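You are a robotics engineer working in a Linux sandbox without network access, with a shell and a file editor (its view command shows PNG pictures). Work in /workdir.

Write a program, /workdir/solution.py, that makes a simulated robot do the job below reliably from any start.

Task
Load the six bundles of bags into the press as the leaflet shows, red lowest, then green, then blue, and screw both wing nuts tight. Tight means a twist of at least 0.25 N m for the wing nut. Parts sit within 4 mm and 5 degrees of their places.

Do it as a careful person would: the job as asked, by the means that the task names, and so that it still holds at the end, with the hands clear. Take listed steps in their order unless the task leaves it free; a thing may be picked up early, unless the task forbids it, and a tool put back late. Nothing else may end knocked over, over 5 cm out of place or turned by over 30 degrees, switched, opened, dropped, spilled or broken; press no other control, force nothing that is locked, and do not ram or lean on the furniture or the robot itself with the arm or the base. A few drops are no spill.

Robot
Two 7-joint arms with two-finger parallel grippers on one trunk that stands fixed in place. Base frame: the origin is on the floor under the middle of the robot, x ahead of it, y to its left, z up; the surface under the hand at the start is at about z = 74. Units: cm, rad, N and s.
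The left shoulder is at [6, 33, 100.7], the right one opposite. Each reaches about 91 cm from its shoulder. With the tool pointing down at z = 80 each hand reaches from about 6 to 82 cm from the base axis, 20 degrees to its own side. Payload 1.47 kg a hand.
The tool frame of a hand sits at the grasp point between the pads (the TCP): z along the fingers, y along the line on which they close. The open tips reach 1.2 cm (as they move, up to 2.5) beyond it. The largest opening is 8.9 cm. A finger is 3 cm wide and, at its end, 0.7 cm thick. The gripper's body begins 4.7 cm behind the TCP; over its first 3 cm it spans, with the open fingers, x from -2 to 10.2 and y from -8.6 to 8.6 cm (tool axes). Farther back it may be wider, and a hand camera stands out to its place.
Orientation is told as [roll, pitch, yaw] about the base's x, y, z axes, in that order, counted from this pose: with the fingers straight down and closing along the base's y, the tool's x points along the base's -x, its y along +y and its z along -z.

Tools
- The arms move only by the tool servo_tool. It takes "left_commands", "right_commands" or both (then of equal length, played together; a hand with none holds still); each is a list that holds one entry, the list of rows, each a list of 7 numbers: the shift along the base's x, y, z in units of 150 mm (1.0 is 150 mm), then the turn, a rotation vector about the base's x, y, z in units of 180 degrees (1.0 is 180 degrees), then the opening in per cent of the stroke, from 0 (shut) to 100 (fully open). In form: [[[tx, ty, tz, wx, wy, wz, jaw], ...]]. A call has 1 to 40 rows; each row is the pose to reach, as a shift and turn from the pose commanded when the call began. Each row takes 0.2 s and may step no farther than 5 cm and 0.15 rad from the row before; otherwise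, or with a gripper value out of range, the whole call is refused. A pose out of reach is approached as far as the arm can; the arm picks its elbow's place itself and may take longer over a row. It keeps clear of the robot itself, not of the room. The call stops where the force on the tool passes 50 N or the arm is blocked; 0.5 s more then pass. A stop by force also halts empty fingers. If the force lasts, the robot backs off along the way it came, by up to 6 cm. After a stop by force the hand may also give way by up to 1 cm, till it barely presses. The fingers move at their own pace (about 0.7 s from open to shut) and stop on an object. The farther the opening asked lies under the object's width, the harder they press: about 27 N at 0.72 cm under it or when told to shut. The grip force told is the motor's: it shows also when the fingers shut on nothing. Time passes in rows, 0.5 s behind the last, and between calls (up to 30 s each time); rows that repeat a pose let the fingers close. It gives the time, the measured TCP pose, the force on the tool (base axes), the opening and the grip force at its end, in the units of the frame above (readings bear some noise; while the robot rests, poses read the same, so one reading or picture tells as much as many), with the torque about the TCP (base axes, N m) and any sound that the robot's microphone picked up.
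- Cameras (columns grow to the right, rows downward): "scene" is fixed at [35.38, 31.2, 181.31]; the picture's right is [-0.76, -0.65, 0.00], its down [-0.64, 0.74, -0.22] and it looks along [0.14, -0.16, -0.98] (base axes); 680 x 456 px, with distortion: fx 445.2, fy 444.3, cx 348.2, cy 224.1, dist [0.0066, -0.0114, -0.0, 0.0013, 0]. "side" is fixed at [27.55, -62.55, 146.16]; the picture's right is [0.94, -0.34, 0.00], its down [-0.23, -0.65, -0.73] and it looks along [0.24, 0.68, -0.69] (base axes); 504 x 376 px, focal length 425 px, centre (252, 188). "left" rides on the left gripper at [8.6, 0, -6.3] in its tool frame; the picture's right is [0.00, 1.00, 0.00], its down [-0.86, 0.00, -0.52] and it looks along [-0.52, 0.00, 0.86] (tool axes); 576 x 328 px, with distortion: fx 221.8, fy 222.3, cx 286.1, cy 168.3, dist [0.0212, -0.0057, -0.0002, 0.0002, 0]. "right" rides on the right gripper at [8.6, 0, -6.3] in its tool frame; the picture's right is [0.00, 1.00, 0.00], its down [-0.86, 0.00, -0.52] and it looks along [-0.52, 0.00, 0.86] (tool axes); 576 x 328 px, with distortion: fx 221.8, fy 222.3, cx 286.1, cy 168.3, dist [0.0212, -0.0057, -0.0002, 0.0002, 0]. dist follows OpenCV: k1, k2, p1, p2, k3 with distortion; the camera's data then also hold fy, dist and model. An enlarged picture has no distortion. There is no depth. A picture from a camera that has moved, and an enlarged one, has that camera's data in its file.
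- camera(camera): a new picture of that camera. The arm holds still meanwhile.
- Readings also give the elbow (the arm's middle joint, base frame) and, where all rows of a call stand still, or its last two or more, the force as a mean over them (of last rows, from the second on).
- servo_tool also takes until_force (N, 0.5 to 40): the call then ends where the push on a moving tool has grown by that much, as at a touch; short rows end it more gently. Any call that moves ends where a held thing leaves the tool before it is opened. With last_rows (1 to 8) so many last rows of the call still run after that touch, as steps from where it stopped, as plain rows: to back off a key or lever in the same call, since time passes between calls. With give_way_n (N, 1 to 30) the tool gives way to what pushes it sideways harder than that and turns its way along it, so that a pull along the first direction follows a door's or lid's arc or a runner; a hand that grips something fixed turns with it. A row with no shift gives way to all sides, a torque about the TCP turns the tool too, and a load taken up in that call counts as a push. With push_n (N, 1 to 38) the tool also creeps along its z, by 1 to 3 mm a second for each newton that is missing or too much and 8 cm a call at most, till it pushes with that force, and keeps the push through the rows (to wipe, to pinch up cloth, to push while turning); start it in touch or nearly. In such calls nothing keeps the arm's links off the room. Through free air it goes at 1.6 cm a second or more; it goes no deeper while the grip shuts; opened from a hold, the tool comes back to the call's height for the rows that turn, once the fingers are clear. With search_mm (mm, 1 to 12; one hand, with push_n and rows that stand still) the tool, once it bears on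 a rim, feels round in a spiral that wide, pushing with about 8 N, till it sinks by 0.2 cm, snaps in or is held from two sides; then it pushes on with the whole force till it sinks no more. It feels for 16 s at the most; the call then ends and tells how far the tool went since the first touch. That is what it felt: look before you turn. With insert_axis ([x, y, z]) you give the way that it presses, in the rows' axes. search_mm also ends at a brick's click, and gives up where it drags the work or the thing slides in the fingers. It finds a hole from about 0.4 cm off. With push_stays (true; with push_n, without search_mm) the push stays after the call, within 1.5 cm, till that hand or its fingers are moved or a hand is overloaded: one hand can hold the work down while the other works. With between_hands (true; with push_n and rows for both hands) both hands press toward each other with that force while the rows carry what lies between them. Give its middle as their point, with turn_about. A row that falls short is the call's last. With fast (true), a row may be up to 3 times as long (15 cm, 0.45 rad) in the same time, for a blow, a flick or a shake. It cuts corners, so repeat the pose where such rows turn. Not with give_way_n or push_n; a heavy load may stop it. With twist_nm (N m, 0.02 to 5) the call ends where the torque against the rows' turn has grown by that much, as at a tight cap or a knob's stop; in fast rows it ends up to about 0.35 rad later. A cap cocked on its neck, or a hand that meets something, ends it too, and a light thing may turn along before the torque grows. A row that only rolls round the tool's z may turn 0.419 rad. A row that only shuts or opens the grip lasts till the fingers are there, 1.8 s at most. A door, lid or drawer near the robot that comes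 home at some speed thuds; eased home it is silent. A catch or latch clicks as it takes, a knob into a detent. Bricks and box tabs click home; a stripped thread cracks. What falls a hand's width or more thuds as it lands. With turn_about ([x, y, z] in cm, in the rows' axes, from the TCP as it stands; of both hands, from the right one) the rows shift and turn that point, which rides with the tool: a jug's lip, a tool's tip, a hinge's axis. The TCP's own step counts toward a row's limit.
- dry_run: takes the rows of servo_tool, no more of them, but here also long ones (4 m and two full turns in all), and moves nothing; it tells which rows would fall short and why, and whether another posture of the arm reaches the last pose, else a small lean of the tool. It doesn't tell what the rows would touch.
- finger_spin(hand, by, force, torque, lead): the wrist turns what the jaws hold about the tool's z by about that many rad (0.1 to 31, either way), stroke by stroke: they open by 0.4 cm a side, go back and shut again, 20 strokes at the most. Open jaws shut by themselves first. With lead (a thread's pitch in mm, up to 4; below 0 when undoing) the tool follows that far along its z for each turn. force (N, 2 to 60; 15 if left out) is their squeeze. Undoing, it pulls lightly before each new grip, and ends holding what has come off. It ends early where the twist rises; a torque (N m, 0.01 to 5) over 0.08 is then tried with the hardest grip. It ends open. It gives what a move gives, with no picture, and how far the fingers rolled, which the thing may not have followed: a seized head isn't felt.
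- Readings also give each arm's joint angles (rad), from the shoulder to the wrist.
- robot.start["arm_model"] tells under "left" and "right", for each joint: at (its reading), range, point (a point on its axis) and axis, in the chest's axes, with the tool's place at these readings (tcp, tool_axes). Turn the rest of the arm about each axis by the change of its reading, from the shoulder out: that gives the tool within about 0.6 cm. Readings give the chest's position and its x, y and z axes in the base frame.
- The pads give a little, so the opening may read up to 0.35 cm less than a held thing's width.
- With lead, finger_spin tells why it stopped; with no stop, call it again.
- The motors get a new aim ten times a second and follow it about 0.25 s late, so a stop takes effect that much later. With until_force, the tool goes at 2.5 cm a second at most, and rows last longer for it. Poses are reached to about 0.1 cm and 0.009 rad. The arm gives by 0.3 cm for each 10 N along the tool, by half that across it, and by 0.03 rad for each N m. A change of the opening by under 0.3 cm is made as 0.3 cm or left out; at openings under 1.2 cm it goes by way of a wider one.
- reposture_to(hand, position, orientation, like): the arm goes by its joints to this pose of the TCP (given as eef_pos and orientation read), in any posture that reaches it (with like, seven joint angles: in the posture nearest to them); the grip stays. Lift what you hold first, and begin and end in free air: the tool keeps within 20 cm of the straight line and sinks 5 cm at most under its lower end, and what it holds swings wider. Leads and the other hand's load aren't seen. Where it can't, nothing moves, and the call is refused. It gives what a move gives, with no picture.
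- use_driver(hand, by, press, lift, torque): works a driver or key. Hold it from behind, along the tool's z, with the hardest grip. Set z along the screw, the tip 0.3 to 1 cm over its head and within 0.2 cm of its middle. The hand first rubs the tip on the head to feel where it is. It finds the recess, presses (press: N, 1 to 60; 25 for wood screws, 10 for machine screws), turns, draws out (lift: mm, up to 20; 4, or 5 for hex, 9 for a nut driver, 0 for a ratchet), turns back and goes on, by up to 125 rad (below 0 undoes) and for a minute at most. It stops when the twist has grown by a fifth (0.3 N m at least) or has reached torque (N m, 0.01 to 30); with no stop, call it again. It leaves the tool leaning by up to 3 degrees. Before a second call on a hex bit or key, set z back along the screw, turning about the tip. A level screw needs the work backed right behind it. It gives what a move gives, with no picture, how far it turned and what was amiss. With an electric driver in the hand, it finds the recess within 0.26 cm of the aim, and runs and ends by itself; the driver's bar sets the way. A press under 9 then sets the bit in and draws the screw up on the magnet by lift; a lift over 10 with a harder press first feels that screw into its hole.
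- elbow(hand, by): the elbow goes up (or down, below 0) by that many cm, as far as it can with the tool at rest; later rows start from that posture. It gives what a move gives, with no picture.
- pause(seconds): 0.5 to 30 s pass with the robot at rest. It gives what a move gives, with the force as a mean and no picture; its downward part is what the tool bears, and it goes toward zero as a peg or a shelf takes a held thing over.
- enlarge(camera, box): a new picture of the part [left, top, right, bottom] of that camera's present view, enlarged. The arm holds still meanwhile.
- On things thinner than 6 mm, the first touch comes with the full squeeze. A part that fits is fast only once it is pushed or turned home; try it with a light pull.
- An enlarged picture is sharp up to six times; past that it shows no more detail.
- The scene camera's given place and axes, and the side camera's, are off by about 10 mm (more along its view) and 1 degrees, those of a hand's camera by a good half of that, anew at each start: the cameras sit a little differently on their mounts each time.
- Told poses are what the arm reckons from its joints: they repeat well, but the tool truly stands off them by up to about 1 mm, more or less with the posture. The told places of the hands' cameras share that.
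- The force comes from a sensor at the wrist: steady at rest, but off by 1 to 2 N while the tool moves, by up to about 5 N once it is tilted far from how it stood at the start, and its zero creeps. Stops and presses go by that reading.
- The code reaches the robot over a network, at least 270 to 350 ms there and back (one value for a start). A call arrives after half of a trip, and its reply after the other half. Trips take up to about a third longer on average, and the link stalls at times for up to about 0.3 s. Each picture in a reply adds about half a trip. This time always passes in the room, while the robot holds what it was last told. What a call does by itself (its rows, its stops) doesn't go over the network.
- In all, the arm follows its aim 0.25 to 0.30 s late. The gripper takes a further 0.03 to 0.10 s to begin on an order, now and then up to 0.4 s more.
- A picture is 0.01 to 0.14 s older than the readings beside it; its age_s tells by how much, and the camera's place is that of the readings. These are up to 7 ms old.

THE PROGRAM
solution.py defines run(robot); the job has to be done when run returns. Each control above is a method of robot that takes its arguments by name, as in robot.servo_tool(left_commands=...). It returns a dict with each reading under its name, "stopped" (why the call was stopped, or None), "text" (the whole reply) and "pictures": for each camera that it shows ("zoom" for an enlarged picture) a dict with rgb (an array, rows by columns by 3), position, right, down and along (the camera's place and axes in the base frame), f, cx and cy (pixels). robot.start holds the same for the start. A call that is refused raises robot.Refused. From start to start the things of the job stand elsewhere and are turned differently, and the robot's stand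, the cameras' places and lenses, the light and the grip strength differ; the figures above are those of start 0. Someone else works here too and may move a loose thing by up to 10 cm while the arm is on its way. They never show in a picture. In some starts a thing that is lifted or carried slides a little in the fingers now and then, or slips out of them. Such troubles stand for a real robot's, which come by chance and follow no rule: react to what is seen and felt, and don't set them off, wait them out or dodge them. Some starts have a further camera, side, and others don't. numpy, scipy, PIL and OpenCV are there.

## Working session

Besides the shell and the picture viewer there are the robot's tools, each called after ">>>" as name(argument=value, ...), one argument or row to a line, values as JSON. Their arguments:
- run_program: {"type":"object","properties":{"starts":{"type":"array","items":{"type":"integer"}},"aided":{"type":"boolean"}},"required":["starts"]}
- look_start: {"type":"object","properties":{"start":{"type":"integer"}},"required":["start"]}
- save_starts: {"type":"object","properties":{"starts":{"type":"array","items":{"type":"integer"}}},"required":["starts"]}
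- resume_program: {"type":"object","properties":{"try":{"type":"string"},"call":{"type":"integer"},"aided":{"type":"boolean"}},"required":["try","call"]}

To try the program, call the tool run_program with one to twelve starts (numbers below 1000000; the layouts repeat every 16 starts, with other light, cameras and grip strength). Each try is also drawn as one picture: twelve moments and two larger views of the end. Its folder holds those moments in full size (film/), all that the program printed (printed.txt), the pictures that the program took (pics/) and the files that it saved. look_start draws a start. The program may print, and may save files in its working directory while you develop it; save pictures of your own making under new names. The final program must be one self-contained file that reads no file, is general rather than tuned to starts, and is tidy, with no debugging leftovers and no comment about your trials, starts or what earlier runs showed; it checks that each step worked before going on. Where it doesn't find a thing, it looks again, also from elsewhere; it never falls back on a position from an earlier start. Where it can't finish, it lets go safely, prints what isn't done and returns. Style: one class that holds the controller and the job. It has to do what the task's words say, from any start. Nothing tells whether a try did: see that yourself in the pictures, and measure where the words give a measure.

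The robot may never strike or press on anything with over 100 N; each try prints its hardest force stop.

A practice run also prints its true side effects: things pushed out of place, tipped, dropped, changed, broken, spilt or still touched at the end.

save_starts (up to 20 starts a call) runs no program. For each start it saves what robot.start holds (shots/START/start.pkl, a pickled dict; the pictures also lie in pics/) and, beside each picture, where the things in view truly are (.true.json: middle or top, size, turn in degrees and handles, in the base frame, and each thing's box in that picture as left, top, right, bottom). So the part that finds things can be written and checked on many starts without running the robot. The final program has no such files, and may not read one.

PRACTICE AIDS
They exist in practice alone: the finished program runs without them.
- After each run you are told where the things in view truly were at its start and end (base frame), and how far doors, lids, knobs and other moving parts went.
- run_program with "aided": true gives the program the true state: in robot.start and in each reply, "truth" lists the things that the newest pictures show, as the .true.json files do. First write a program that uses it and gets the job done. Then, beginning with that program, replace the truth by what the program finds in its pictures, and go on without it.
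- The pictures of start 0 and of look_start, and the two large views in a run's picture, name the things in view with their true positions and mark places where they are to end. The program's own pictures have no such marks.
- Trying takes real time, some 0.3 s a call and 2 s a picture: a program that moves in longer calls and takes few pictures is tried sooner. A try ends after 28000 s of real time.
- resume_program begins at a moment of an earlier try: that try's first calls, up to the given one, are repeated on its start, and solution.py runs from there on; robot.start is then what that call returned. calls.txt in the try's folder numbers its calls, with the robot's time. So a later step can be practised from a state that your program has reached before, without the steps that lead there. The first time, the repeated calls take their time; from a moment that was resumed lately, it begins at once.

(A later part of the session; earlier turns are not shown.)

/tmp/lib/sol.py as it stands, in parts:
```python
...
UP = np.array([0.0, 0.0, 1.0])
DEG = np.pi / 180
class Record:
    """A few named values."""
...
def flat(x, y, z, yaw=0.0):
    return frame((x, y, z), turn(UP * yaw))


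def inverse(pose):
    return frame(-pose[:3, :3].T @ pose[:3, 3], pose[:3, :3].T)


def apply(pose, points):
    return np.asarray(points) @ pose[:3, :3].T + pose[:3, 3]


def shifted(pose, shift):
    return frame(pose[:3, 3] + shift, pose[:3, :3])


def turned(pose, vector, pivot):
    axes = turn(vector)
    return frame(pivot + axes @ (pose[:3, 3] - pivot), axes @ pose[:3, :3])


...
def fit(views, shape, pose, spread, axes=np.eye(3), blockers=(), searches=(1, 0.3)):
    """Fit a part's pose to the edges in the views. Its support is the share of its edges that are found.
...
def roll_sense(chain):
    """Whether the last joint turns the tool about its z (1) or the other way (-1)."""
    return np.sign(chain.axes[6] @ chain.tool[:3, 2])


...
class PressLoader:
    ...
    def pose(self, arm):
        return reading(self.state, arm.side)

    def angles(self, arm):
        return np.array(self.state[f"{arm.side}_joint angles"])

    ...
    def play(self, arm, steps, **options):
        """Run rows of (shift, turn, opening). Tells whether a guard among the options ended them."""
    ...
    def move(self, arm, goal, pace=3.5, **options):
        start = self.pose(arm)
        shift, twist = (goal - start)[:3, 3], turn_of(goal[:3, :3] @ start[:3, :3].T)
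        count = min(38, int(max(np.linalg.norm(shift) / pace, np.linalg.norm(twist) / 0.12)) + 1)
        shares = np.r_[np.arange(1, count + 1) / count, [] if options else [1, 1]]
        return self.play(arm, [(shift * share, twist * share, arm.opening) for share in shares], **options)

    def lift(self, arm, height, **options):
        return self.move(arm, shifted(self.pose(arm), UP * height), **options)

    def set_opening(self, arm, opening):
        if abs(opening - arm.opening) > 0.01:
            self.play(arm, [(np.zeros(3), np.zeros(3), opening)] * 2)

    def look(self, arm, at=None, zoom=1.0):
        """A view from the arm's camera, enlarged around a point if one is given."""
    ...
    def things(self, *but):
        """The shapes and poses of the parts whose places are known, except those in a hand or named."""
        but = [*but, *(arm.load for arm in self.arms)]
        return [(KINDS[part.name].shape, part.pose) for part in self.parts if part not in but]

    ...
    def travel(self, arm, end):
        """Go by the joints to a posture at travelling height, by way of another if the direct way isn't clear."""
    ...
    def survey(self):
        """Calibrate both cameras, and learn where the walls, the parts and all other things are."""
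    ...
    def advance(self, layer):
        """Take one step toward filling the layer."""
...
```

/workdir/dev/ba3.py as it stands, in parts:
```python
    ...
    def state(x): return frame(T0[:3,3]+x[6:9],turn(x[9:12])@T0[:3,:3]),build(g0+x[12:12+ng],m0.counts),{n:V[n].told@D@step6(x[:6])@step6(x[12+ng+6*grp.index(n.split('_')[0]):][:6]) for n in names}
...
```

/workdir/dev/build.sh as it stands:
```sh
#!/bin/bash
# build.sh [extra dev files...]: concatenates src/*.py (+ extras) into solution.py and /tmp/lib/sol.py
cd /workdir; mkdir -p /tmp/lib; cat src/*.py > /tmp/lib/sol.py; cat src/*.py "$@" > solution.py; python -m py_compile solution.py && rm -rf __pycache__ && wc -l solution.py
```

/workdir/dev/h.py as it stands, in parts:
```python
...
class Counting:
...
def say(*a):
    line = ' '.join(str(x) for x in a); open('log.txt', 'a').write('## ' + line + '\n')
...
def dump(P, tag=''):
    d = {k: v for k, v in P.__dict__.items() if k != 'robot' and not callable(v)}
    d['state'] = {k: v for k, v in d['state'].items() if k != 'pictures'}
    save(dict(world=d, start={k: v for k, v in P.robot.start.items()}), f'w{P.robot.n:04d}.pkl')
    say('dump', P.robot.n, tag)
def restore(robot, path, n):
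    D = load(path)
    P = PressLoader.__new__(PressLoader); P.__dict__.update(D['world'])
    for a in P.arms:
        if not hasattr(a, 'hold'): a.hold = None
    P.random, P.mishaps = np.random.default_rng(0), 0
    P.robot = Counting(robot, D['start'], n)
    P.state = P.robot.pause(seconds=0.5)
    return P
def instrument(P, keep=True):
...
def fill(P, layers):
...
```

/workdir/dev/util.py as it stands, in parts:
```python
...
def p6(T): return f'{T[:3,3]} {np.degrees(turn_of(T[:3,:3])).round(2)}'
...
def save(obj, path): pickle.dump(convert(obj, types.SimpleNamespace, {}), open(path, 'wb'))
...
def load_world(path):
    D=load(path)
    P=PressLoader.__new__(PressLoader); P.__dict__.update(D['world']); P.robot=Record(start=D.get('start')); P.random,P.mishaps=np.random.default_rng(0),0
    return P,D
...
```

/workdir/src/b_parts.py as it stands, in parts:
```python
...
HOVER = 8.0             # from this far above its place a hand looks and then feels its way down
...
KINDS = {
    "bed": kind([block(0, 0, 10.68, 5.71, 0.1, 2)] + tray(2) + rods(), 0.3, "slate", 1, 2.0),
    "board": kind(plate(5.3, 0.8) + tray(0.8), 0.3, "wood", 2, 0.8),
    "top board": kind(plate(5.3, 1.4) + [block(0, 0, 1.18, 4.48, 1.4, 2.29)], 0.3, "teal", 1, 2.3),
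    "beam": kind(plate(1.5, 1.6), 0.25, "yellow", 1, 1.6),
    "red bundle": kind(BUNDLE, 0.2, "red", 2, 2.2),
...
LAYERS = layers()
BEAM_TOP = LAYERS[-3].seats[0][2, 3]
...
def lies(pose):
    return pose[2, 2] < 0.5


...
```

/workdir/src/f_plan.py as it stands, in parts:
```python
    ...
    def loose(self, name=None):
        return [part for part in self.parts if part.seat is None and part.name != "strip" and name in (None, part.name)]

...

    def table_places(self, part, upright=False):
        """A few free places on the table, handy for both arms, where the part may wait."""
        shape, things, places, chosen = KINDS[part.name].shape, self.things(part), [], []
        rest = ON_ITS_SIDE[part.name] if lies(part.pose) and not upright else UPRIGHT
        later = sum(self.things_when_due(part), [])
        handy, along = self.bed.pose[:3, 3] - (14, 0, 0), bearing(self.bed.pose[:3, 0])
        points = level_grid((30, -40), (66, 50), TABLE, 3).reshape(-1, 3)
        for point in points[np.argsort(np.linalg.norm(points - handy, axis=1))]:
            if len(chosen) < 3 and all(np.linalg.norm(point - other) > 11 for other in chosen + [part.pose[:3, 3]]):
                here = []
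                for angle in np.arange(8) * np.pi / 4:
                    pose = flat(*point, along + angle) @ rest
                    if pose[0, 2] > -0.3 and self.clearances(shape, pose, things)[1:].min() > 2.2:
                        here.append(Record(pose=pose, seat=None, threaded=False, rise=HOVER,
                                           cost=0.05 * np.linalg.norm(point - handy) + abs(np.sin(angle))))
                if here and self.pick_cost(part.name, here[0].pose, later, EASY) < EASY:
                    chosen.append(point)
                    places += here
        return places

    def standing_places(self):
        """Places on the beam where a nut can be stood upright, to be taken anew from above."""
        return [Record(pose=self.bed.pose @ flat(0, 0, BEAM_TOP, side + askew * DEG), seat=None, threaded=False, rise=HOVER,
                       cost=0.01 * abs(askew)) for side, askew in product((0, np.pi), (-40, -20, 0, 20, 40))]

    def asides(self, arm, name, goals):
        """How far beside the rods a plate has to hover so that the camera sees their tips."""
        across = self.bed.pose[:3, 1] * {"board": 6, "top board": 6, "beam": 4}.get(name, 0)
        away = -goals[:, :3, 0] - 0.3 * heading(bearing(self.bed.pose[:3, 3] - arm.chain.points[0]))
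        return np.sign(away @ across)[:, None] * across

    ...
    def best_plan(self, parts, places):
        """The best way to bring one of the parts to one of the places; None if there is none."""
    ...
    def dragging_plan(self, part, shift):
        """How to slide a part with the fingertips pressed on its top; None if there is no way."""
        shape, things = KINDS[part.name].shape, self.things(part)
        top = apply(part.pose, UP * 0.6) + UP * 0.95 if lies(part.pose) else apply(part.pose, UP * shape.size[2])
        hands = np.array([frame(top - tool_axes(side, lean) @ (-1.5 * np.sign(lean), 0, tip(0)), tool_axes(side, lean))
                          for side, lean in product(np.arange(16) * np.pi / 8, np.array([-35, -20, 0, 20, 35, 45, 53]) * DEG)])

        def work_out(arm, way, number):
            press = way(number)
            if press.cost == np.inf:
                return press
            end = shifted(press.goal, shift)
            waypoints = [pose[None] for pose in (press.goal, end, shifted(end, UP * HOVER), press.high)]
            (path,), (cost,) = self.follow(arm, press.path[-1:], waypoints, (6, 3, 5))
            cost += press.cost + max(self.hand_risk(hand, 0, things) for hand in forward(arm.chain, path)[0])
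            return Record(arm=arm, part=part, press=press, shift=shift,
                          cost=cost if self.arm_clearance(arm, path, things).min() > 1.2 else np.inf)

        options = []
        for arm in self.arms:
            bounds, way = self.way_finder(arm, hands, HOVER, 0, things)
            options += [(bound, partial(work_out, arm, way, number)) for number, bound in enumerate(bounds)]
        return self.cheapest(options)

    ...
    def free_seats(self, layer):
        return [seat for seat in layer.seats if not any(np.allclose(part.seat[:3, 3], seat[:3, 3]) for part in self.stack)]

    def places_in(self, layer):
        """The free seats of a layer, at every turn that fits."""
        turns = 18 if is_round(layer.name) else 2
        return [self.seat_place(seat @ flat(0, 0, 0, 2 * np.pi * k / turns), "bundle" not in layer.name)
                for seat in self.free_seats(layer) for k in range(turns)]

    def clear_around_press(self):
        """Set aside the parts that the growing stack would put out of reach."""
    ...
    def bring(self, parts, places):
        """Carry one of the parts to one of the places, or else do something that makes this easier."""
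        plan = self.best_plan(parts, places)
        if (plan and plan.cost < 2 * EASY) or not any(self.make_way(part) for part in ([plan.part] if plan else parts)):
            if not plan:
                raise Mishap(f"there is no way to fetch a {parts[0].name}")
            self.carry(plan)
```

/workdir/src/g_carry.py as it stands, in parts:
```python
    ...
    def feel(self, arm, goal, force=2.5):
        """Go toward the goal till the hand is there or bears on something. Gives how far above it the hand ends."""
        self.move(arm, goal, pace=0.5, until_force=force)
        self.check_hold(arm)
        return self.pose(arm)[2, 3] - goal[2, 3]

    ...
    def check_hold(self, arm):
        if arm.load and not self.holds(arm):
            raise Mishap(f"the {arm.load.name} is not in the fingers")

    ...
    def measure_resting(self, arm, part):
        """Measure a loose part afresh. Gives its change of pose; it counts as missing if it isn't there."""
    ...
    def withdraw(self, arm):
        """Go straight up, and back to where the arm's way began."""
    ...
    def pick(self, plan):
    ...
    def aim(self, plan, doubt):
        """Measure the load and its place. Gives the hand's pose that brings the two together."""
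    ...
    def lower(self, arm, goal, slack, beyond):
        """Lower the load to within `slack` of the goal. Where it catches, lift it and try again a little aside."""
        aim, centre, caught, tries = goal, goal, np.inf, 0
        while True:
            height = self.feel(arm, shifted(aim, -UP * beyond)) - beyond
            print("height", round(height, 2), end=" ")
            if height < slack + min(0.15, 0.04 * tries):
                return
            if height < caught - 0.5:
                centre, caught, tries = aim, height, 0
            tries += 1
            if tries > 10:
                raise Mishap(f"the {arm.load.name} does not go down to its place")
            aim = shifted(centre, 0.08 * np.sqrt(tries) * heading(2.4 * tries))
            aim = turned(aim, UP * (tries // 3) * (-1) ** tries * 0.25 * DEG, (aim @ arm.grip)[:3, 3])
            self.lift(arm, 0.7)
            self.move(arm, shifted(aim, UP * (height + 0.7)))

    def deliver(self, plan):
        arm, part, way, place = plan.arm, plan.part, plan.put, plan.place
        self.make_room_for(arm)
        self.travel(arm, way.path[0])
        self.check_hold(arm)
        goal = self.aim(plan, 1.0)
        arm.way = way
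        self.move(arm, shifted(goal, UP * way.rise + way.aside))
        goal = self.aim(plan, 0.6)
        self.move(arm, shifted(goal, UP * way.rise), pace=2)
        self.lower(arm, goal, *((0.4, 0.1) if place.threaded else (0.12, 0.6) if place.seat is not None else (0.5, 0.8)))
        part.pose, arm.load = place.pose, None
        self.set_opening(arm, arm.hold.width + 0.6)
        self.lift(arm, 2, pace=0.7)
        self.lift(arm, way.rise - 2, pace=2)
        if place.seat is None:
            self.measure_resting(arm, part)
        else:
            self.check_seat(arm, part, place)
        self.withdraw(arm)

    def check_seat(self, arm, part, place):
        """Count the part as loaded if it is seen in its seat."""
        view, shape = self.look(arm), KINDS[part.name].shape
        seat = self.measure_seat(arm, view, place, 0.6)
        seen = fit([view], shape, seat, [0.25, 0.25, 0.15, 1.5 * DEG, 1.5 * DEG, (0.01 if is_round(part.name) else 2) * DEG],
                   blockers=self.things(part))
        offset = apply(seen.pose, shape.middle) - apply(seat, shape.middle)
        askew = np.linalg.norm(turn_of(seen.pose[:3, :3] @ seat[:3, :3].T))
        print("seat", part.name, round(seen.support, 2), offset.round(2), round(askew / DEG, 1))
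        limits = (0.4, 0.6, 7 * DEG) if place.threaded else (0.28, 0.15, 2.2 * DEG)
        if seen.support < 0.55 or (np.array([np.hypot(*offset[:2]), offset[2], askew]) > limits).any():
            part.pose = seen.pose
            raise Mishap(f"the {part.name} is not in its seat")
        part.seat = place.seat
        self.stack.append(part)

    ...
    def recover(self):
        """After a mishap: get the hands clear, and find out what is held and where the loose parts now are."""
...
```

```bash
cd /workdir; python - <<'EOF'
p='src/f_plan.py'; s=open(p).read()
a=s.index('    def standing_places'); b=s.index('    def asides')
s=s[:a]+'''    def standing_places(self):
        """Places on the beam, toward a free rod, where a nut can be stood upright and then be taken from above."""
        return [Record(pose=self.bed.pose @ flat(0.26 * seat[0, 3], 0, BEAM_TOP, side + askew * DEG), seat=None, threaded=False,
                       rise=HOVER, cost=0.01 * abs(askew))
                for seat, side, askew in product(self.free_seats(LAYERS[-1])[:1], (0, np.pi), (-40, -20, 0, 20, 40))]

'''+s[b:]
s=s.replace("def table_places(self, part, upright=False):","def table_places(self, part):").replace("if lies(part.pose) and not upright else","if lies(part.pose) else")
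open(p,'w').write(s)
p='src/g_carry.py'; s=open(p).read()
s=s.replace('''            print("height", round(height, 2), end=" ")\n''','''            say("height", round(height, 2))\n''')
s=s.replace('''print("seat", part.name''','''say("seat", part.name''')
s=s.replace('''        if place.seat is None:
            self.measure_resting(arm, part)
        else:
            self.check_seat(arm, part, place)
''','''        if place.seat is not None:
            self.check_seat(arm, part, place)
''')
open(p,'w').write(s)
p='dev/h.py'; s=open(p).read()
s=s.replace("if k != 'robot' and not callable(v)}","if k != 'robot' and not callable(v)}\n    if d['clutter'] is not None: d['clutter'] = d['clutter'].astype(np.float16)")
s=s.replace("save(dict(world=d, start={k: v for k, v in P.robot.start.items()})","save(dict(world=d, start={k: v if k != 'pictures' else {n: {a: b[:] if a == 'x' else b if a != 'rgb' else np.zeros(b.shape[:2] + (0,)) for a, b in pic.items()} for n, pic in v.items()} for k, v in P.robot.start.items()})")
s=s.replace("P.random, P.mishaps = np.random.default_rng(0), 0","P.random, P.mishaps = np.random.default_rng(0), 0; P.clutter = P.clutter.astype(float)")
open(p,'w').write(s)
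p='dev/util.py'; s=open(p).read()
s=s.replace("P.random,P.mishaps=np.random.default_rng(0),0","P.random,P.mishaps=np.random.default_rng(0),0; P.clutter=P.clutter.astype(float)")
open(p,'w').write(s)
EOF
cat > dev/n1.py <<'EOF'

def roll(P, arm): return P.angles(arm)[6] * roll_sense(arm.chain)
def twist(P, arm, angle, step=0.4, **options):
    stopped = False
    for part in [angle / (int(abs(angle) / 3.2) + 1)] * (int(abs(angle) / 3.2) + 1):
        count = int(abs(part) / step) + 1
        rows = [(np.zeros(3), -UP * part * k / count, arm.opening) for k in [*range(1, count + 1), count]]
        try: stopped = P.play(arm, rows, **options)
        except Mishap:
            if step < 0.15: raise
            return twist(P, arm, angle, 0.14, **options)
        say('twist', round(part, 2), 'q', P.angles(arm), 'ori', P.state[arm.side + '_orientation'])
        if stopped: break
    return stopped
def see_nut(P, arm, nut):
    v = P.look(arm, apply(nut.pose, KINDS['nut'].shape.middle), 2)
    s = fit([v], KINDS['nut'].shape, nut.pose, [0.08, 0.08, 0.2, DEG, DEG, 12 * DEG], blockers=P.things(nut))
    say('nut seen', round(s.support, 2), p6(inverse(P.bed.pose) @ s.pose))
    return s
def nut_hover(P, plan):
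    arm, way, place = plan.arm, plan.put, plan.place
    P.pick(plan)
    P.travel(arm, way.path[0]); P.check_hold(arm)
    goal = P.aim(plan, 1.0); arm.way = way
    P.move(arm, shifted(goal, UP * way.rise))
    say('grip', p6(arm.grip))
    wind = -2.7 - roll(P, arm); twist(P, arm, wind)
    place.seat = place.seat @ flat(0, 0, 0, -wind)
    goal = P.aim(plan, 0.6)
    say('grip', p6(arm.grip), 'goal', p6(goal))
    P.move(arm, shifted(goal, UP * way.rise), pace=2)
    P.plan, P.goal = Record(arm=arm, part=plan.part, place=place), goal
    dump(P, 'nut hover')
def nut_down(P, stop_at):
    arm, nut, goal = P.plan.arm, P.plan.part, P.goal
    h = P.feel(arm, shifted(goal, UP * 1.3)); say('nut height', h)
    P.state = P.robot.pause(seconds=0.5)
    for k in range(7):
        if twist(P, arm, min(0.78, 2.75 - roll(P, arm)), 0.2, push_n=3, twist_nm=0.15): break
        say('height', P.pose(arm)[2, 3] - goal[2, 3])
    for stroke in range(34):
        hand = P.pose(arm); nut.pose = hand @ arm.grip; height = hand[2, 3] - goal[2, 3]
        arm.load = None; P.set_opening(arm, 5.8)
        if stroke < 3 or stroke % 5 == 0: see_nut(P, arm, nut)
        if height < stop_at or stroke == 3 and height > h - 0.05: break
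        twist(P, arm, -np.pi)
        P.move(arm, turned(hand, UP * np.pi, nut.pose[:3, 3]))
        arm.load = nut; P.set_opening(arm, 0.9)
        stopped = twist(P, arm, 1.7 - roll(P, arm), 0.4 if stroke % 2 else 0.2, push_n=2, twist_nm=0.15)
        say('stroke', stroke, 'height', P.pose(arm)[2, 3] - goal[2, 3], stopped)
        if stopped: stop_at = 9
    dump(P, 'nut down')
    return height
def leave(P, arm):
    P.lift(arm, 4.5, pace=1.5)
    twist(P, arm, arm.way.path[0][6] * roll_sense(arm.chain) - roll(P, arm))
    P.withdraw(arm)
def nuts(P):
    layer = LAYERS[-1]
    for number in range(2):
        for _ in range(7):
            try:
                if any(a.load for a in P.arms):
                    a = next(a for a in P.arms if a.load); P.deliver(P.best_plan([a.load], P.standing_places()))
                up = [n for n in P.loose('nut') if not lies(n.pose)]
                if up: break
                P.bring(P.loose('nut'), P.standing_places()); dump(P, 'nut step')
            except Mishap as e:
                say('MISHAP', e); print(P.robot.n, 'MISHAP', e); P.recover()
        plan = P.best_plan(up, P.places_in(layer))
        nut_hover(P, plan)
        height = nut_down(P, 0.1 if number == 0 else -0.6)
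        print('nut', number, 'height', round(height, 2))
        if height > 1: return
        if number == 0:
            leave(P, plan.arm); plan.part.seat = plan.place.seat; P.stack.append(plan.part)
def run(robot):
    P = PressLoader(Counting(robot, robot.start, 0))
    try:
        P.survey(); dump(P, 'survey'); instrument(P)
        for _ in range(4):
            try:
                P.clear_around_press(); break
            except Mishap as e:
                say('MISHAP', e); print(P.robot.n, 'MISHAP', e); P.recover()
                for a in P.arms:
                    if a.load: P.advance(LAYERS[0])
        fill(P, LAYERS[:-1])
        nuts(P)
    except Exception:
        say(traceback.format_exc()); print(traceback.format_exc()[-300:])
EOF
dev/build.sh dev/h.py dev/n1.py; rm -rf runs/01[3-6]*/w0*.pkl
```

```text
1694 solution.py
```

>>> run_program(
  starts=[0,1,3,5,9,14],
  aided=true,
)

```text
start 0: the program ran to its end; ended at 245 s after 84 calls; force stops 0; side effects: none; picture: runs/017_start0/film.png
truly, at the start (base frame, cm): press bed middle [63.4, 10.9, 83.1], turned -85.0 degrees; red banded bundle middle [62.8, 47.6, 75.1], turned 90.0 degrees; red banded bundle middle [59.4, -16.8, 75.1], turned 83.0 degrees; press board middle [43.3, 35.3, 74.8], turned 105.0 degrees; green banded bundle middle [60.2, -7.4, 75.1], turned -109.0 degrees; green banded bundle middle [59.5, 36.5, 75.1], turned -46.0 degrees; press board middle [36.0, -20.0, 74.8], turned 129.0 degrees; blue banded bundle middle [63.6, 26.4, 75.1], turned -93.0 degrees; blue banded bundle middle [67.3, -26.2, 75.1], turned 0.0 degrees; top board middle [40.8, 10.2, 75.1], turned -126.0 degrees; press beam middle [74.3, 35.8, 74.8], turned -92.0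 degrees; rubber buffer middle [73.9, 17.6, 74.9], turned 142.0 degrees; rubber buffer middle [73.7, 8.2, 74.9], turned 12.0 degrees; washer middle [74.6, -6.3, 75.9], turned -90.0 degrees; washer middle [74.6, -12.3, 75.9], turned -90.0 degrees; wing nut middle [84.9, -7.7, 74.9], turned 64.0 degrees
truly, at the end (base frame, cm): press bed middle [63.4, 10.9, 83.1], turned -85.0 degrees; red banded bundle middle [62.8, 47.6, 75.1], turned 90.0 degrees; red banded bundle middle [59.4, -16.8, 75.1], turned 83.0 degrees; press board middle [43.3, 35.3, 74.8], turned 105.0 degrees; green banded bundle middle [60.2, -7.4, 75.1], turned -109.0 degrees; green banded bundle middle [59.5, 36.5, 75.1], turned -46.0 degrees; press board middle [36.0, -20.0, 74.8], turned 129.0 degrees; blue banded bundle middle [47.9, 2.0, 75.1], turned 139.0 degrees; blue banded bundle middle [67.3, -26.2, 75.1], turned 0.0 degrees; top board middle [40.8, 10.2, 75.1], turned -126.0 degrees; press beam middle [74.3, 35.8, 74.8], turned -92.0 degrees; rubber buffer middle [74.0, 17.6, 74.9], turned 142.0 degrees; rubber buffer middle [51.5, 13.1, 74.9], turned -5.0 degrees; washer middle [74.6, -6.3, 75.9], turned -90.0 degrees; washer middle [74.6, -12.3, 75.9], turned -90.0 degrees; wing nut middle [84.9, -7.7, 74.9], turned 64.0 degrees
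63 MISHAP the buffer is not in the fingers
77 MISHAP the buffer is not in the fingers
 "solution.py", line 1423, in aim
    self.measure_grip(arm, view, doubt)
    ~~~~~~~~~~~~~~~~~^^^^^^^^^^^^^^^^^^
  File "solution.py", line 1373, in measure_grip
    raise Mishap(f"the {arm.load.name} can't be made out in the fingers")
<run_path>.Mishap: the buffer can't be made out in the fingers

start 1: the program did not end by itself; ended at 22150 s after 9136 calls; force stops 0; side effects: none; picture: runs/017_start1/film.png
truly, at the start (base frame, cm): press bed middle [64.5, 4.2, 83.1], turned -90.0 degrees; red banded bundle middle [62.0, 36.4, 75.1], turned -85.0 degrees; red banded bundle middle [84.5, -28.6, 75.1], turned 66.0 degrees; press board middle [42.2, 35.5, 74.8], turned 129.0 degrees; green banded bundle middle [74.7, 8.0, 75.1], turned -178.0 degrees; green banded bundle middle [64.5, 26.4, 75.1], turned -8.0 degrees; press board middle [37.5, -16.9, 74.8], turned -48.0 degrees; blue banded bundle middle [63.2, 44.2, 75.1], turned 90.0 degrees; blue banded bundle middle [63.2, -34.2, 75.1], turned -96.0 degrees; top board middle [42.7, 14.1, 75.1], turned 12.0 degrees; press beam middle [74.1, 28.3, 74.8], turned -89.0 degrees; rubber buffer middle [47.5, 0.2, 74.9], turned 123.0 degrees; rubber buffer middle [62.3, -21.2, 74.9], turned 19.0 degrees; washer middle [74.9, -10.3, 75.9], turned -91.0 degrees; washer middle [74.7, -16.3, 75.9], turned -91.0 degrees; wing nut middle [54.7, -10.6, 74.9], turned 112.0 degrees
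truly, at the end (base frame, cm): press bed middle [64.5, 4.2, 83.1], turned -90.0 degrees; red banded bundle middle [64.5, 0.5, 77.1], turned 90.0 degrees; red banded bundle middle [64.5, 7.8, 77.1], turned 90.0 degrees; press board middle [64.5, 4.2, 82.0], turned 90.0 degrees; green banded bundle middle [64.3, 7.8, 80.1], turned -90.0 degrees; green banded bundle middle [64.4, 0.5, 80.1], turned -90.0 degrees; press board middle [64.4, 4.1, 79.0], turned 90.0 degrees; blue banded bundle middle [64.5, 0.6, 83.1], turned 91.0 degrees; blue banded bundle middle [64.6, 7.7, 83.1], turned -89.0 degrees; top board middle [64.6, 4.1, 85.3], turned -90.0 degrees; press beam middle [64.5, 4.1, 87.3], turned -90.0 degrees; rubber buffer middle [64.5, 13.0, 89.0], turned 77.0 degrees; rubber buffer middle [47.9, -6.9, 75.2], turned -90.0 degrees; washer middle [74.9, -10.3, 75.9], turned -91.0 degrees; washer middle [74.7, -16.3, 75.9], turned -91.0 degrees; wing nut middle [54.7, -10.6, 74.9], turned 112.0 degrees
178 MISHAP the green bundle is not where it was
210 MISHAP it found no way there; nothing moved
211 MISHAP it found no way there; nothing moved
388 MISHAP the buffer is not in the fingers

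start 3: the program ran to its end; ended at 1402 s after 620 calls; force stops 0; side effects: none; picture: runs/017_start3/film.png
truly, at the start (base frame, cm): press bed middle [64.1, 1.1, 83.1], turned -93.0 degrees; red banded bundle middle [63.5, 42.3, 75.1], turned -100.0 degrees; red banded bundle middle [83.8, -41.1, 75.1], turned -37.0 degrees; press board middle [45.0, 32.2, 74.8], turned 63.0 degrees; green banded bundle middle [56.1, -40.2, 75.1], turned 100.0 degrees; green banded bundle middle [63.0, 32.9, 75.1], turned -111.0 degrees; press board middle [36.7, -18.4, 74.8], turned -1.0 degrees; blue banded bundle middle [68.1, 22.5, 75.1], turned 64.0 degrees; blue banded bundle middle [60.1, -17.4, 75.1], turned -171.0 degrees; top board middle [50.8, 4.2, 75.1], turned -90.0 degrees; press beam middle [82.2, 33.9, 74.8], turned 63.0 degrees; rubber buffer middle [59.7, 17.9, 74.9], turned -94.0 degrees; rubber buffer middle [37.2, 4.1, 74.9], turned 25.0 degrees; washer middle [74.6, -11.3, 75.9], turned -90.0 degrees; washer middle [74.6, -17.3, 75.9], turned -90.0 degrees; wing nut middle [58.5, -29.8, 74.9], turned 102.0 degrees
truly, at the end (base frame, cm): press bed middle [64.1, 1.1, 83.1], turned -93.0 degrees; red banded bundle middle [63.9, -2.5, 77.1], turned 87.0 degrees; red banded bundle middle [64.5, 4.8, 77.1], turned -93.0 degrees; press board middle [64.1, 1.2, 82.0], turned -93.0 degrees; green banded bundle middle [63.9, -2.4, 80.1], turned -93.0 degrees; green banded bundle middle [64.3, 4.9, 80.1], turned -94.0 degrees; press board middle [64.1, 1.2, 79.0], turned -93.0 degrees; blue banded bundle middle [63.9, -2.4, 83.1], turned 86.0 degrees; blue banded bundle middle [64.3, 4.9, 83.1], turned 87.0 degrees; top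 board middle [64.2, 1.2, 85.3], turned -93.0 degrees; press beam middle [64.2, 1.1, 87.4], turned -94.0 degrees; rubber buffer middle [64.6, 9.9, 89.7], turned 59.0 degrees; rubber buffer middle [63.6, -7.7, 88.4], turned 103.0 degrees; washer middle [74.6, -11.3, 75.9], turned -90.0 degrees; washer middle [74.6, -17.3, 75.9], turned -90.0 degrees; wing nut middle [58.5, -29.8, 74.9], turned 102.0 degrees
70 MISHAP stopped (left hand): the held thing left the tool; the commanded pose is now the measured one
115 MISHAP stopped (left hand): the held thing left the tool; the commanded pose is now the measured one
135 MISHAP the red bundle has shifted in the fingers
157 MISHAP stopped in row 7 (left hand): the held thing left the tool; the commanded pose is now the measured one
172 MISHAP the board is not where it was
226 MISHAP the green bundle has shifted in the fingers
287 MISHAP stopped in row 4 (left hand): the held thing left the tool; the commanded pose is now the measured one
305 MISHAP stopped in row 6 (left hand): the held thing left the tool; the commanded pose is now the measured one
470 MISHAP the buffer is not in the fingers
482 MISHAP the buffer is not in the fingers
486 MISHAP the buffer is not in the fingers
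532 MISHAP a buffer is missing
572 MISHAP a buffer is missing
617 MISHAP a buffer is missing

    fill(P, LAYERS[:-1])
    ~~~~^^^^^^^^^^^^^^^^
  File "solution.py", line 1599, in fill
    P.advance(layer); dump(P, layer.name); P.mishaps = 0
    ~~~~~~~~~^^^^^^^
  File "solution.py", line 1514, in advance
    raise Mishap(f"a {layer.name} is missing")
<run_path>.Mishap: a buffer is missing

start 5: the program ran to its end; ended at 907 s after 389 calls; force stops 0; side effects: prs buffer0 is still touched; picture: runs/017_start5/film.png
truly, at the start (base frame, cm): press bed middle [62.0, 3.7, 83.1], turned -90.0 degrees; red banded bundle middle [62.6, 38.1, 75.1], turned -79.0 degrees; red banded bundle middle [66.0, -21.0, 75.1], turned -98.0 degrees; press board middle [39.9, 28.6, 74.8], turned -122.0 degrees; green banded bundle middle [62.1, -12.6, 75.1], turned -100.0 degrees; green banded bundle middle [64.5, 29.8, 75.1], turned -87.0 degrees; press board middle [42.4, -21.2, 74.8], turned -151.0 degrees; blue banded bundle middle [62.5, 20.7, 75.1], turned 64.0 degrees; blue banded bundle middle [62.5, -29.4, 75.1], turned -78.0 degrees; top board middle [44.8, 3.1, 75.1], turned -75.0 degrees; press beam middle [74.8, 29.9, 74.8], turned -95.0 degrees; rubber buffer middle [72.4, 4.9, 74.9], turned 152.0 degrees; rubber buffer middle [72.5, -1.5, 74.9], turned -103.0 degrees; washer middle [74.6, -11.3, 75.9], turned -90.0 degrees; washer middle [74.6, -17.3, 75.9], turned -90.0 degrees; wing nut middle [64.8, -41.6, 74.9], turned 21.0 degrees
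truly, at the end (base frame, cm): press bed middle [62.0, 3.7, 83.1], turned -90.0 degrees; red banded bundle middle [62.1, 0.1, 77.1], turned -90.0 degrees; red banded bundle middle [62.1, 7.3, 77.1], turned -90.0 degrees; press board middle [62.0, 3.6, 82.0], turned -90.0 degrees; green banded bundle middle [62.0, -0.1, 80.1], turned 90.0 degrees; green banded bundle middle [62.0, 7.3, 80.1], turned 90.0 degrees; press board middle [62.1, 3.6, 79.0], turned -90.0 degrees; blue banded bundle middle [62.1, 0.0, 83.1], turned 90.0 degrees; blue banded bundle middle [61.9, 7.3, 83.1], turned 91.0 degrees; top board middle [62.1, 3.7, 85.3], turned 90.0 degrees; press beam middle [62.1, 3.7, 87.3], turned 90.0 degrees; rubber buffer middle [62.0, 12.3, 95.6], turned 63.0 degrees; rubber buffer middle [62.4, 12.6, 92.6], turned 97.0 degrees; washer middle [74.6, -11.3, 75.9], turned -90.0 degrees; washer middle [74.6, -17.3, 75.9], turned -90.0 degrees; wing nut middle [64.8, -41.6, 74.9], turned 21.0 degrees
353 MISHAP the buffer is not in the fingers
374 MISHAP the press is not where it was
378 MISHAP the press is not where it was
381 MISHAP the press is not where it was
384 MISHAP the press is not where it was
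389 MISHAP the press is not where it was
measure_seat(arm, view, place, doubt)) @ inverse(arm.grip)
                                                  ~~~~~~~~~~~~~~~~~^^^^^^^^^^^^^^^^^^^^^^^^^
  File "solution.py", line 1382, in measure_seat
    raise Mishap("the press is not where it was")
<run_path>.Mishap: the press is not where it was

start 9: the program ran to its end; ended at 778 s after 323 calls; force stops 0; side effects: none; picture: runs/017_start9/film.png
truly, at the start (base frame, cm): press bed middle [60.8, 4.4, 83.1], turned -89.0 degrees; red banded bundle middle [65.6, 37.1, 75.1], turned 101.0 degrees; red banded bundle middle [60.8, -25.4, 75.1], turned 1.0 degrees; press board middle [48.1, 32.4, 74.8], turned -79.0 degrees; green banded bundle middle [61.4, -15.0, 75.1], turned -110.0 degrees; green banded bundle middle [65.6, 24.4, 75.1], turned -97.0 degrees; press board middle [40.1, -21.6, 74.8], turned -53.0 degrees; blue banded bundle middle [87.8, 36.6, 75.1], turned -157.0 degrees; blue banded bundle middle [83.1, -30.7, 75.1], turned 160.0 degrees; top board middle [38.9, 4.9, 75.1], turned 63.0 degrees; press beam middle [74.2, 29.2, 74.8], turned -90.0 degrees; rubber buffer middle [71.6, 10.0, 74.9], turned 168.0 degrees; rubber buffer middle [89.2, -21.0, 74.9], turned 103.0 degrees; washer middle [74.6, -11.3, 75.9], turned -90.0 degrees; washer middle [74.6, -17.3, 75.9], turned -90.0 degrees; wing nut middle [58.6, -35.9, 74.9], turned -49.0 degrees
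truly, at the end (base frame, cm): press bed middle [60.8, 4.4, 83.1], turned -89.0 degrees; red banded bundle middle [61.0, 0.7, 77.1], turned 91.0 degrees; red banded bundle middle [60.8, 8.1, 77.1], turned -89.0 degrees; press board middle [60.9, 4.5, 82.0], turned 91.0 degrees; green banded bundle middle [60.8, 8.0, 80.1], turned 91.0 degrees; green banded bundle middle [60.9, 0.7, 80.1], turned -89.0 degrees; press board middle [60.9, 4.3, 79.0], turned 91.0 degrees; blue banded bundle middle [60.7, 8.2, 83.1], turned -89.0 degrees; blue banded bundle middle [81.0, -26.5, 75.1], turned 168.0 degrees; top board middle [38.9, 4.9, 75.1], turned 63.0 degrees; press beam middle [47.9, -13.0, 74.8], turned -89.0 degrees; rubber buffer middle [48.1, 2.0, 74.9], turned -99.0 degrees; rubber buffer middle [89.2, -21.0, 74.9], turned 103.0 degrees; washer middle [74.6, -11.3, 75.9], turned -90.0 degrees; washer middle [74.6, -17.3, 75.9], turned -90.0 degrees; wing nut middle [58.6, -35.9, 74.9], turned -49.0 degrees
41 MISHAP the buffer is not where it was
55 MISHAP stopped in row 2 (left hand): the held thing left the tool; the commanded pose is now the measured one
317 MISHAP there is no way to fetch a blue bundle
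318 MISHAP there is no way to fetch a blue bundle
319 MISHAP there is no way to fetch a blue bundle
320 MISHAP there is no way to fetch a blue bundle
321 MISHAP there is no way to fetch a blue bundle
322 MISHAP there is no way to fetch a blue bundle
  return self.bring(self.loose(layer.name), self.places_in(layer))
           ~~~~~~~~~~^^^^^^^^^^^^^^^^^^^^^^^^^^^^^^^^^^^^^^^^^^^^^^^
  File "solution.py", line 1332, in bring
    raise Mishap(f"there is no way to fetch a {parts[0].name}")
<run_path>.Mishap: there is no way to fetch a blue bundle

start 14: the program did not end by itself; ended at 22039 s after 8597 calls; force stops 0; side effects: prs buffer0 is still touched; picture: runs/017_start14/film.png
truly, at the start (base frame, cm): press bed middle [60.6, 15.9, 83.1], turned -96.0 degrees; red banded bundle middle [67.7, 48.4, 75.1], turned -65.0 degrees; red banded bundle middle [64.1, -12.5, 75.1], turned -82.0 degrees; press board middle [47.6, 42.9, 74.8], turned -86.0 degrees; green banded bundle middle [65.0, -1.4, 75.1], turned -84.0 degrees; green banded bundle middle [67.1, 40.0, 75.1], turned -90.0 degrees; press board middle [44.2, -10.6, 74.8], turned 173.0 degrees; blue banded bundle middle [62.4, 33.1, 75.1], turned -88.0 degrees; blue banded bundle middle [53.1, -28.0, 75.1], turned 170.0 degrees; top board middle [42.0, 14.7, 75.1], turned -103.0 degrees; press beam middle [85.1, 45.9, 74.8], turned 21.0 degrees; rubber buffer middle [75.4, 25.1, 74.9], turned -17.0 degrees; rubber buffer middle [53.6, 0.3, 74.9], turned -142.0 degrees; washer middle [73.5, -0.5, 75.9], turned -90.0 degrees; washer middle [73.5, -6.5, 75.9], turned -90.0 degrees; wing nut middle [75.4, -30.7, 74.9], turned -177.0 degrees
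truly, at the end (base frame, cm): press bed middle [60.6, 15.9, 83.1], turned -96.0 degrees; red banded bundle middle [60.9, 19.6, 77.1], turned -96.0 degrees; red banded bundle middle [60.1, 12.3, 77.1], turned -97.0 degrees; press board middle [60.7, 16.0, 79.0], turned -96.0 degrees; green banded bundle middle [61.0, 19.6, 80.1], turned -96.0 degrees; green banded bundle middle [60.3, 12.3, 80.1], turned -96.0 degrees; press board middle [60.6, 15.9, 82.0], turned 84.0 degrees; blue banded bundle middle [61.1, 19.5, 83.1], turned -96.0 degrees; blue banded bundle middle [60.2, 12.3, 83.1], turned -96.0 degrees; top board middle [60.6, 15.8, 85.3], turned -96.0 degrees; press beam middle [60.5, 15.9, 87.3], turned 84.0 degrees; rubber buffer middle [36.0, 17.0, 83.4], turned 83.0 degrees; rubber buffer middle [59.6, 7.2, 89.0], turned 83.0 degrees; washer middle [73.5, -0.5, 75.9], turned -90.0 degrees; washer middle [73.5, -6.5, 75.9], turned -90.0 degrees; wing nut middle [75.4, -30.7, 74.9], turned -177.0 degrees
304 MISHAP the buffer is not in the fingers
312 MISHAP the buffer is not where it was
321 MISHAP the buffer is not where it was
330 MISHAP the buffer is not where it was
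```

```bash
cd /workdir; df -h /workdir | cat; du -sh runs/017*; W=170 dev/lg 017_start0 56 84 | head -70
```

```text
Filesystem      Size  Used Avail Use% Mounted on
/dev/vda        252G   12G   70G  15% /
49M	runs/017_start0
3.5G	runs/017_start1
3.4G	runs/017_start14
912M	runs/017_start3
222M	runs/017_start5
190M	runs/017_start9
56 t=166.6 l p=[ 49.97 4.39 104.02] F=[-0.5 0.6 0.1] T=[-0.07 -0.06 0.04] gap=3.8 g=0.0
57 reposture_to {hand: left} t=169.2 l p=[ 69.99 18.68 104.04] F=[-0.4 0.4 0. ] T=[-0.07 -0.04 0.02] gap=3.8 g=0.0
58 t=171.7 l p=[73.75 17.79 85.16] F=[-0.2 0.1 0. ] T=[ 0. -0.02 0.01] gap=3.8 g=0.1
59 enlarge {camera: left, box: [147, 96, 435, 260]}
## fit buffer sup 0.99 n 124 moved [ 0.02 0.07 -0.02] [-0. -0. 0.] vs truth [ 0.07 0.04 -0.02] yaw 0.0/142.0
60 t=173.8 l p=[73.85 17.84 85.22] F=[-0.2 0. 0.2] T=[ 0.01 -0.02 0.03] gap=3.8 g=0.0
61 {until_force: 2.5} t=178.0 l p=[73.89 17.88 77.25] F=[-0.3 0.1 0.5] T=[ 0.03 -0.02 0.02] gap=3.8 g=0.0
62 enlarge {camera: left, box: [150, 135, 438, 299]}
## fit buffer sup 0.98 n 124 moved [-0.02 0.03 -0. ] [-0. -0. -0.] vs truth [ 0.05 0.07 -0.02] yaw -0.0/142.0
63 t=180.1 l p=[73.88 17.86 77.25] F=[-0.2 0.2 0.5] T=[ 0.01 -0.02 0.01] gap=2.39 g=0.0
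## MISHAP the buffer is not in the fingers
64 pause {seconds: 1.0} t=181.9 r p=[ 30.09 -37.97 110.03] F=[-0.5 -0.1 -0.3] T=[ 0.01 -0.08 0. ] gap=8.88 g=0.1
65 t=184.3 l p=[73.86 17.81 85.19] F=[-0.1 0.2 0.5] T=[0. 0. 0.02] gap=2.39 g=0.1
66 t=186.8 l p=[ 69.95 18.67 104.04] F=[-0.1 0.3 0.6] T=[-0.01 0.01 0.01] gap=2.39 g=0.1
67 t=188.5 l p=[ 69.95 18.66 103.99] F=[-0.2 0.3 0.6] T=[-0.02 0. 0. ] gap=8.88 g=0.1
68 reposture_to {hand: left} t=191.5 l p=[ 70.43 18.19 104.99] F=[0.1 0.3 0.5] T=[-0.04 0.06 -0.01] gap=8.88 g=0.1
69 camera {camera: left}
## fit buffer sup 1.00 n 80 moved [-0.1 -0.01 -0. ] [ 0. -0. 0.] vs truth [ 0.1 0.09 -0. ] yaw 0.0/142.0
## fit buffer sup 0.00 n 0 moved [-0.98 -1.16 0.01] [-0. 0. 0.] vs truth [-6.53 -2.31 0.01] yaw 0.0/142.0
## fit buffer sup 0.58 n 128 moved [ 0.1 -0.36 0. ] [-0. -0. -0.] vs truth [ -9.14 -13.11 0. ] yaw -0.0/12.0
## fit buffer sup 0.98 n 111 moved [ 0.08 -0.13 -0. ] [ 0. -0. 0.] vs truth [ 0.09 0.12 -0. ] yaw 0.0/12.0
## fit buffer sup 0.00 n 0 moved [-1.11 0.5 -0.02] [ 0.2 0. -0. ] vs truth [-5.86 3.25 -0.02] yaw -0.0/12.0
## fit buffer sup 0.55 n 106 moved [-0.13 0.14 -0. ] [-0. 0. 0.] vs truth [ -4.63 -29.1 -0. ] yaw 0.0/12.0
## fit buffer sup 0.68 n 72 moved [ 0.22 -0.18 -0. ] [ 0. 0. -4.9] vs truth [ 0.17 -0.07 0.4 ] yaw 15.1/142.0
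## fit buffer sup 0.68 n 109 moved [-0.05 -0.84 0.01] [ 0. -0. -17.2] vs truth [ -9.55 -14.34 0.41] yaw -12.2/12.0
## fit buffer sup 0.55 n 55 moved [-1.26 0.23 0. ] [ 0. -0. 6.4] vs truth [-6.06 -1.42 0.4 ] yaw 91.4/142.0
## fit buffer sup 0.78 n 82 moved [-0.98 0.11 0. ] [-0. 0. 4.4] vs truth [-5.47 3.11 0.4 ] yaw 89.4/12.0
## fit buffer sup 0.60 n 89 moved [-0.86 0.25 0. ] [ 0. 0. -4.7] vs truth [-4.61 -2.75 0.4 ] yaw 120.3/12.0
## fit buffer sup 0.54 n 127 moved [-0.04 0.24 -0.01] [-0. 0. -8.6] vs truth [ -5.04 -28.25 0.39] yaw -3.6/12.0
70 t=214.9 l p=[ 70.43 18.16 105.01] F=[-0.2 0. 0.5] T=[0. 0.02 0.02] gap=3.8 g=0.0
71 reposture_to {hand: left} t=217.7 l p=[ 69.83 9.68 104. ] F=[-0.1 -0.1 0.4] T=[0.04 0.01 0.02] gap=3.8 g=0.1
72 t=220.2 l p=[73.47 8.39 85.2 ] F=[-0.4 -0.2 0.4] T=[ 0.07 -0.02 0.03] gap=3.8 g=0.0
73 enlarge {camera: left, box: [146, 96, 434, 260]}
## fit buffer sup 0.99 n 124 moved [ 0.06 0.1 -0.03] [ 0. 0. -0.] vs truth [ 0.03 0.06 -0.03] yaw 0.0/12.0
74 t=222.2 l p=[73.7 8.46 85.25] F=[-0.3 -0.2 0.5] T=[ 0.05 -0.02 0.02] gap=3.8 g=0.0
75 {until_force: 2.5} t=226.5 l p=[73.61 8.48 77.22] F=[-0.4 -0.1 0.4] T=[ 0.05 -0.03 0.03] gap=3.8 g=0.0
76 enlarge {camera: left, box: [149, 135, 437, 299]}
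## fit buffer sup 0.98 n 124 moved [-0.04 0.01 0.02] [-0. -0. -0.] vs truth [-0.01 0.07 -0.01] yaw -0.0/12.0
77 t=228.4 l p=[73.59 8.49 77.2 ] F=[-0.1 -0.2 0.5] T=[0.06 0. 0.02] gap=2.48 g=0.7
## MISHAP the buffer is not in the fingers
78 pause {seconds: 1.0} t=230.3 r p=[ 30.09 -37.97 110.03] F=[-0.3 0. -0.3] T=[-0.01 -0.03 0.01] gap=8.88 g=0.1
79 t=232.8 l p=[73.57 8.48 85.26] F=[-0.3 -0.2 0.2] T=[ 0.05 -0.02 0.04] gap=2.48 g=1.2
80 t=235.3 l p=[ 69.8 9.74 103.93] F=[-0.5 -0.1 0. ] T=[ 0.03 -0.06 0.04] gap=2.48 g=0.8
81 reposture_to {hand: left} t=241.7 l p=[ 53.81 10.93 104.03] F=[-0.2 0. 0.5] T=[0. 0. 0.01] gap=2.48 g=1.3
82 camera {camera: left}
## fit buffer sup 0.95 n 116 moved [-0.05 -0. -0.06] [-0.1 0.1 -0. ] vs truth [-0.05 -0.08 -0.06] yaw 94.0/106.0
83 t=244.8 l p=[53.79 10.86 85.22] F=[ 0. -0.1 0.5] T=[0. 0.02 0.02] gap=2.39 g=0.2
84 enlarge {camera: left, box: [149, 136, 437, 300]}
## fit buffer sup 0.13 n 99 moved [0.37 0.22 0.08] [-0.6 1. -0. ] vs truth [ 2.82 -1.92 8.02] yaw 94.7/-5.0
## fit buffer sup 0.21 n 90 moved [0.4 0.23 0.7 ] [ 6.1 -9. 0. ] vs truth [ 2.84 -1.91 8.64] yaw 95.2/-5.0
## Traceback (most recent call last):
 File "solution.py", line 1686, in run
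 P.clear_around_press(); break
 ~~~~~~~~~~~~~~~~~~~~^^
 File "solution.py", line 1324, in clear_around_press
 if effort < EASY or effort <= self.pick_cost(part.name, part.pose, others) + 0.5 or not self.make_way(part):
 ~~~~~~~~~~~~~^^^^^^
 File "solution.py", line 1304, in make_way
 self.carry(plan)
 ~~~~~~~~~~^^^^^^
 File "solution.py", line 1483, in carry
 self.pick(plan)
 ~~~~~~~~~^^^^^^
 File "solution.py", line 1414, in pick
 self.check_hold(arm)
 ~~~~~~~~~~~~~~~^^^^^
 File "solution.py", line 1348, in check_hold
 raise Mishap(f"the {arm.load.name} is not in the fingers")
<run_path>.Mishap: the buffer is not in the fingers
```

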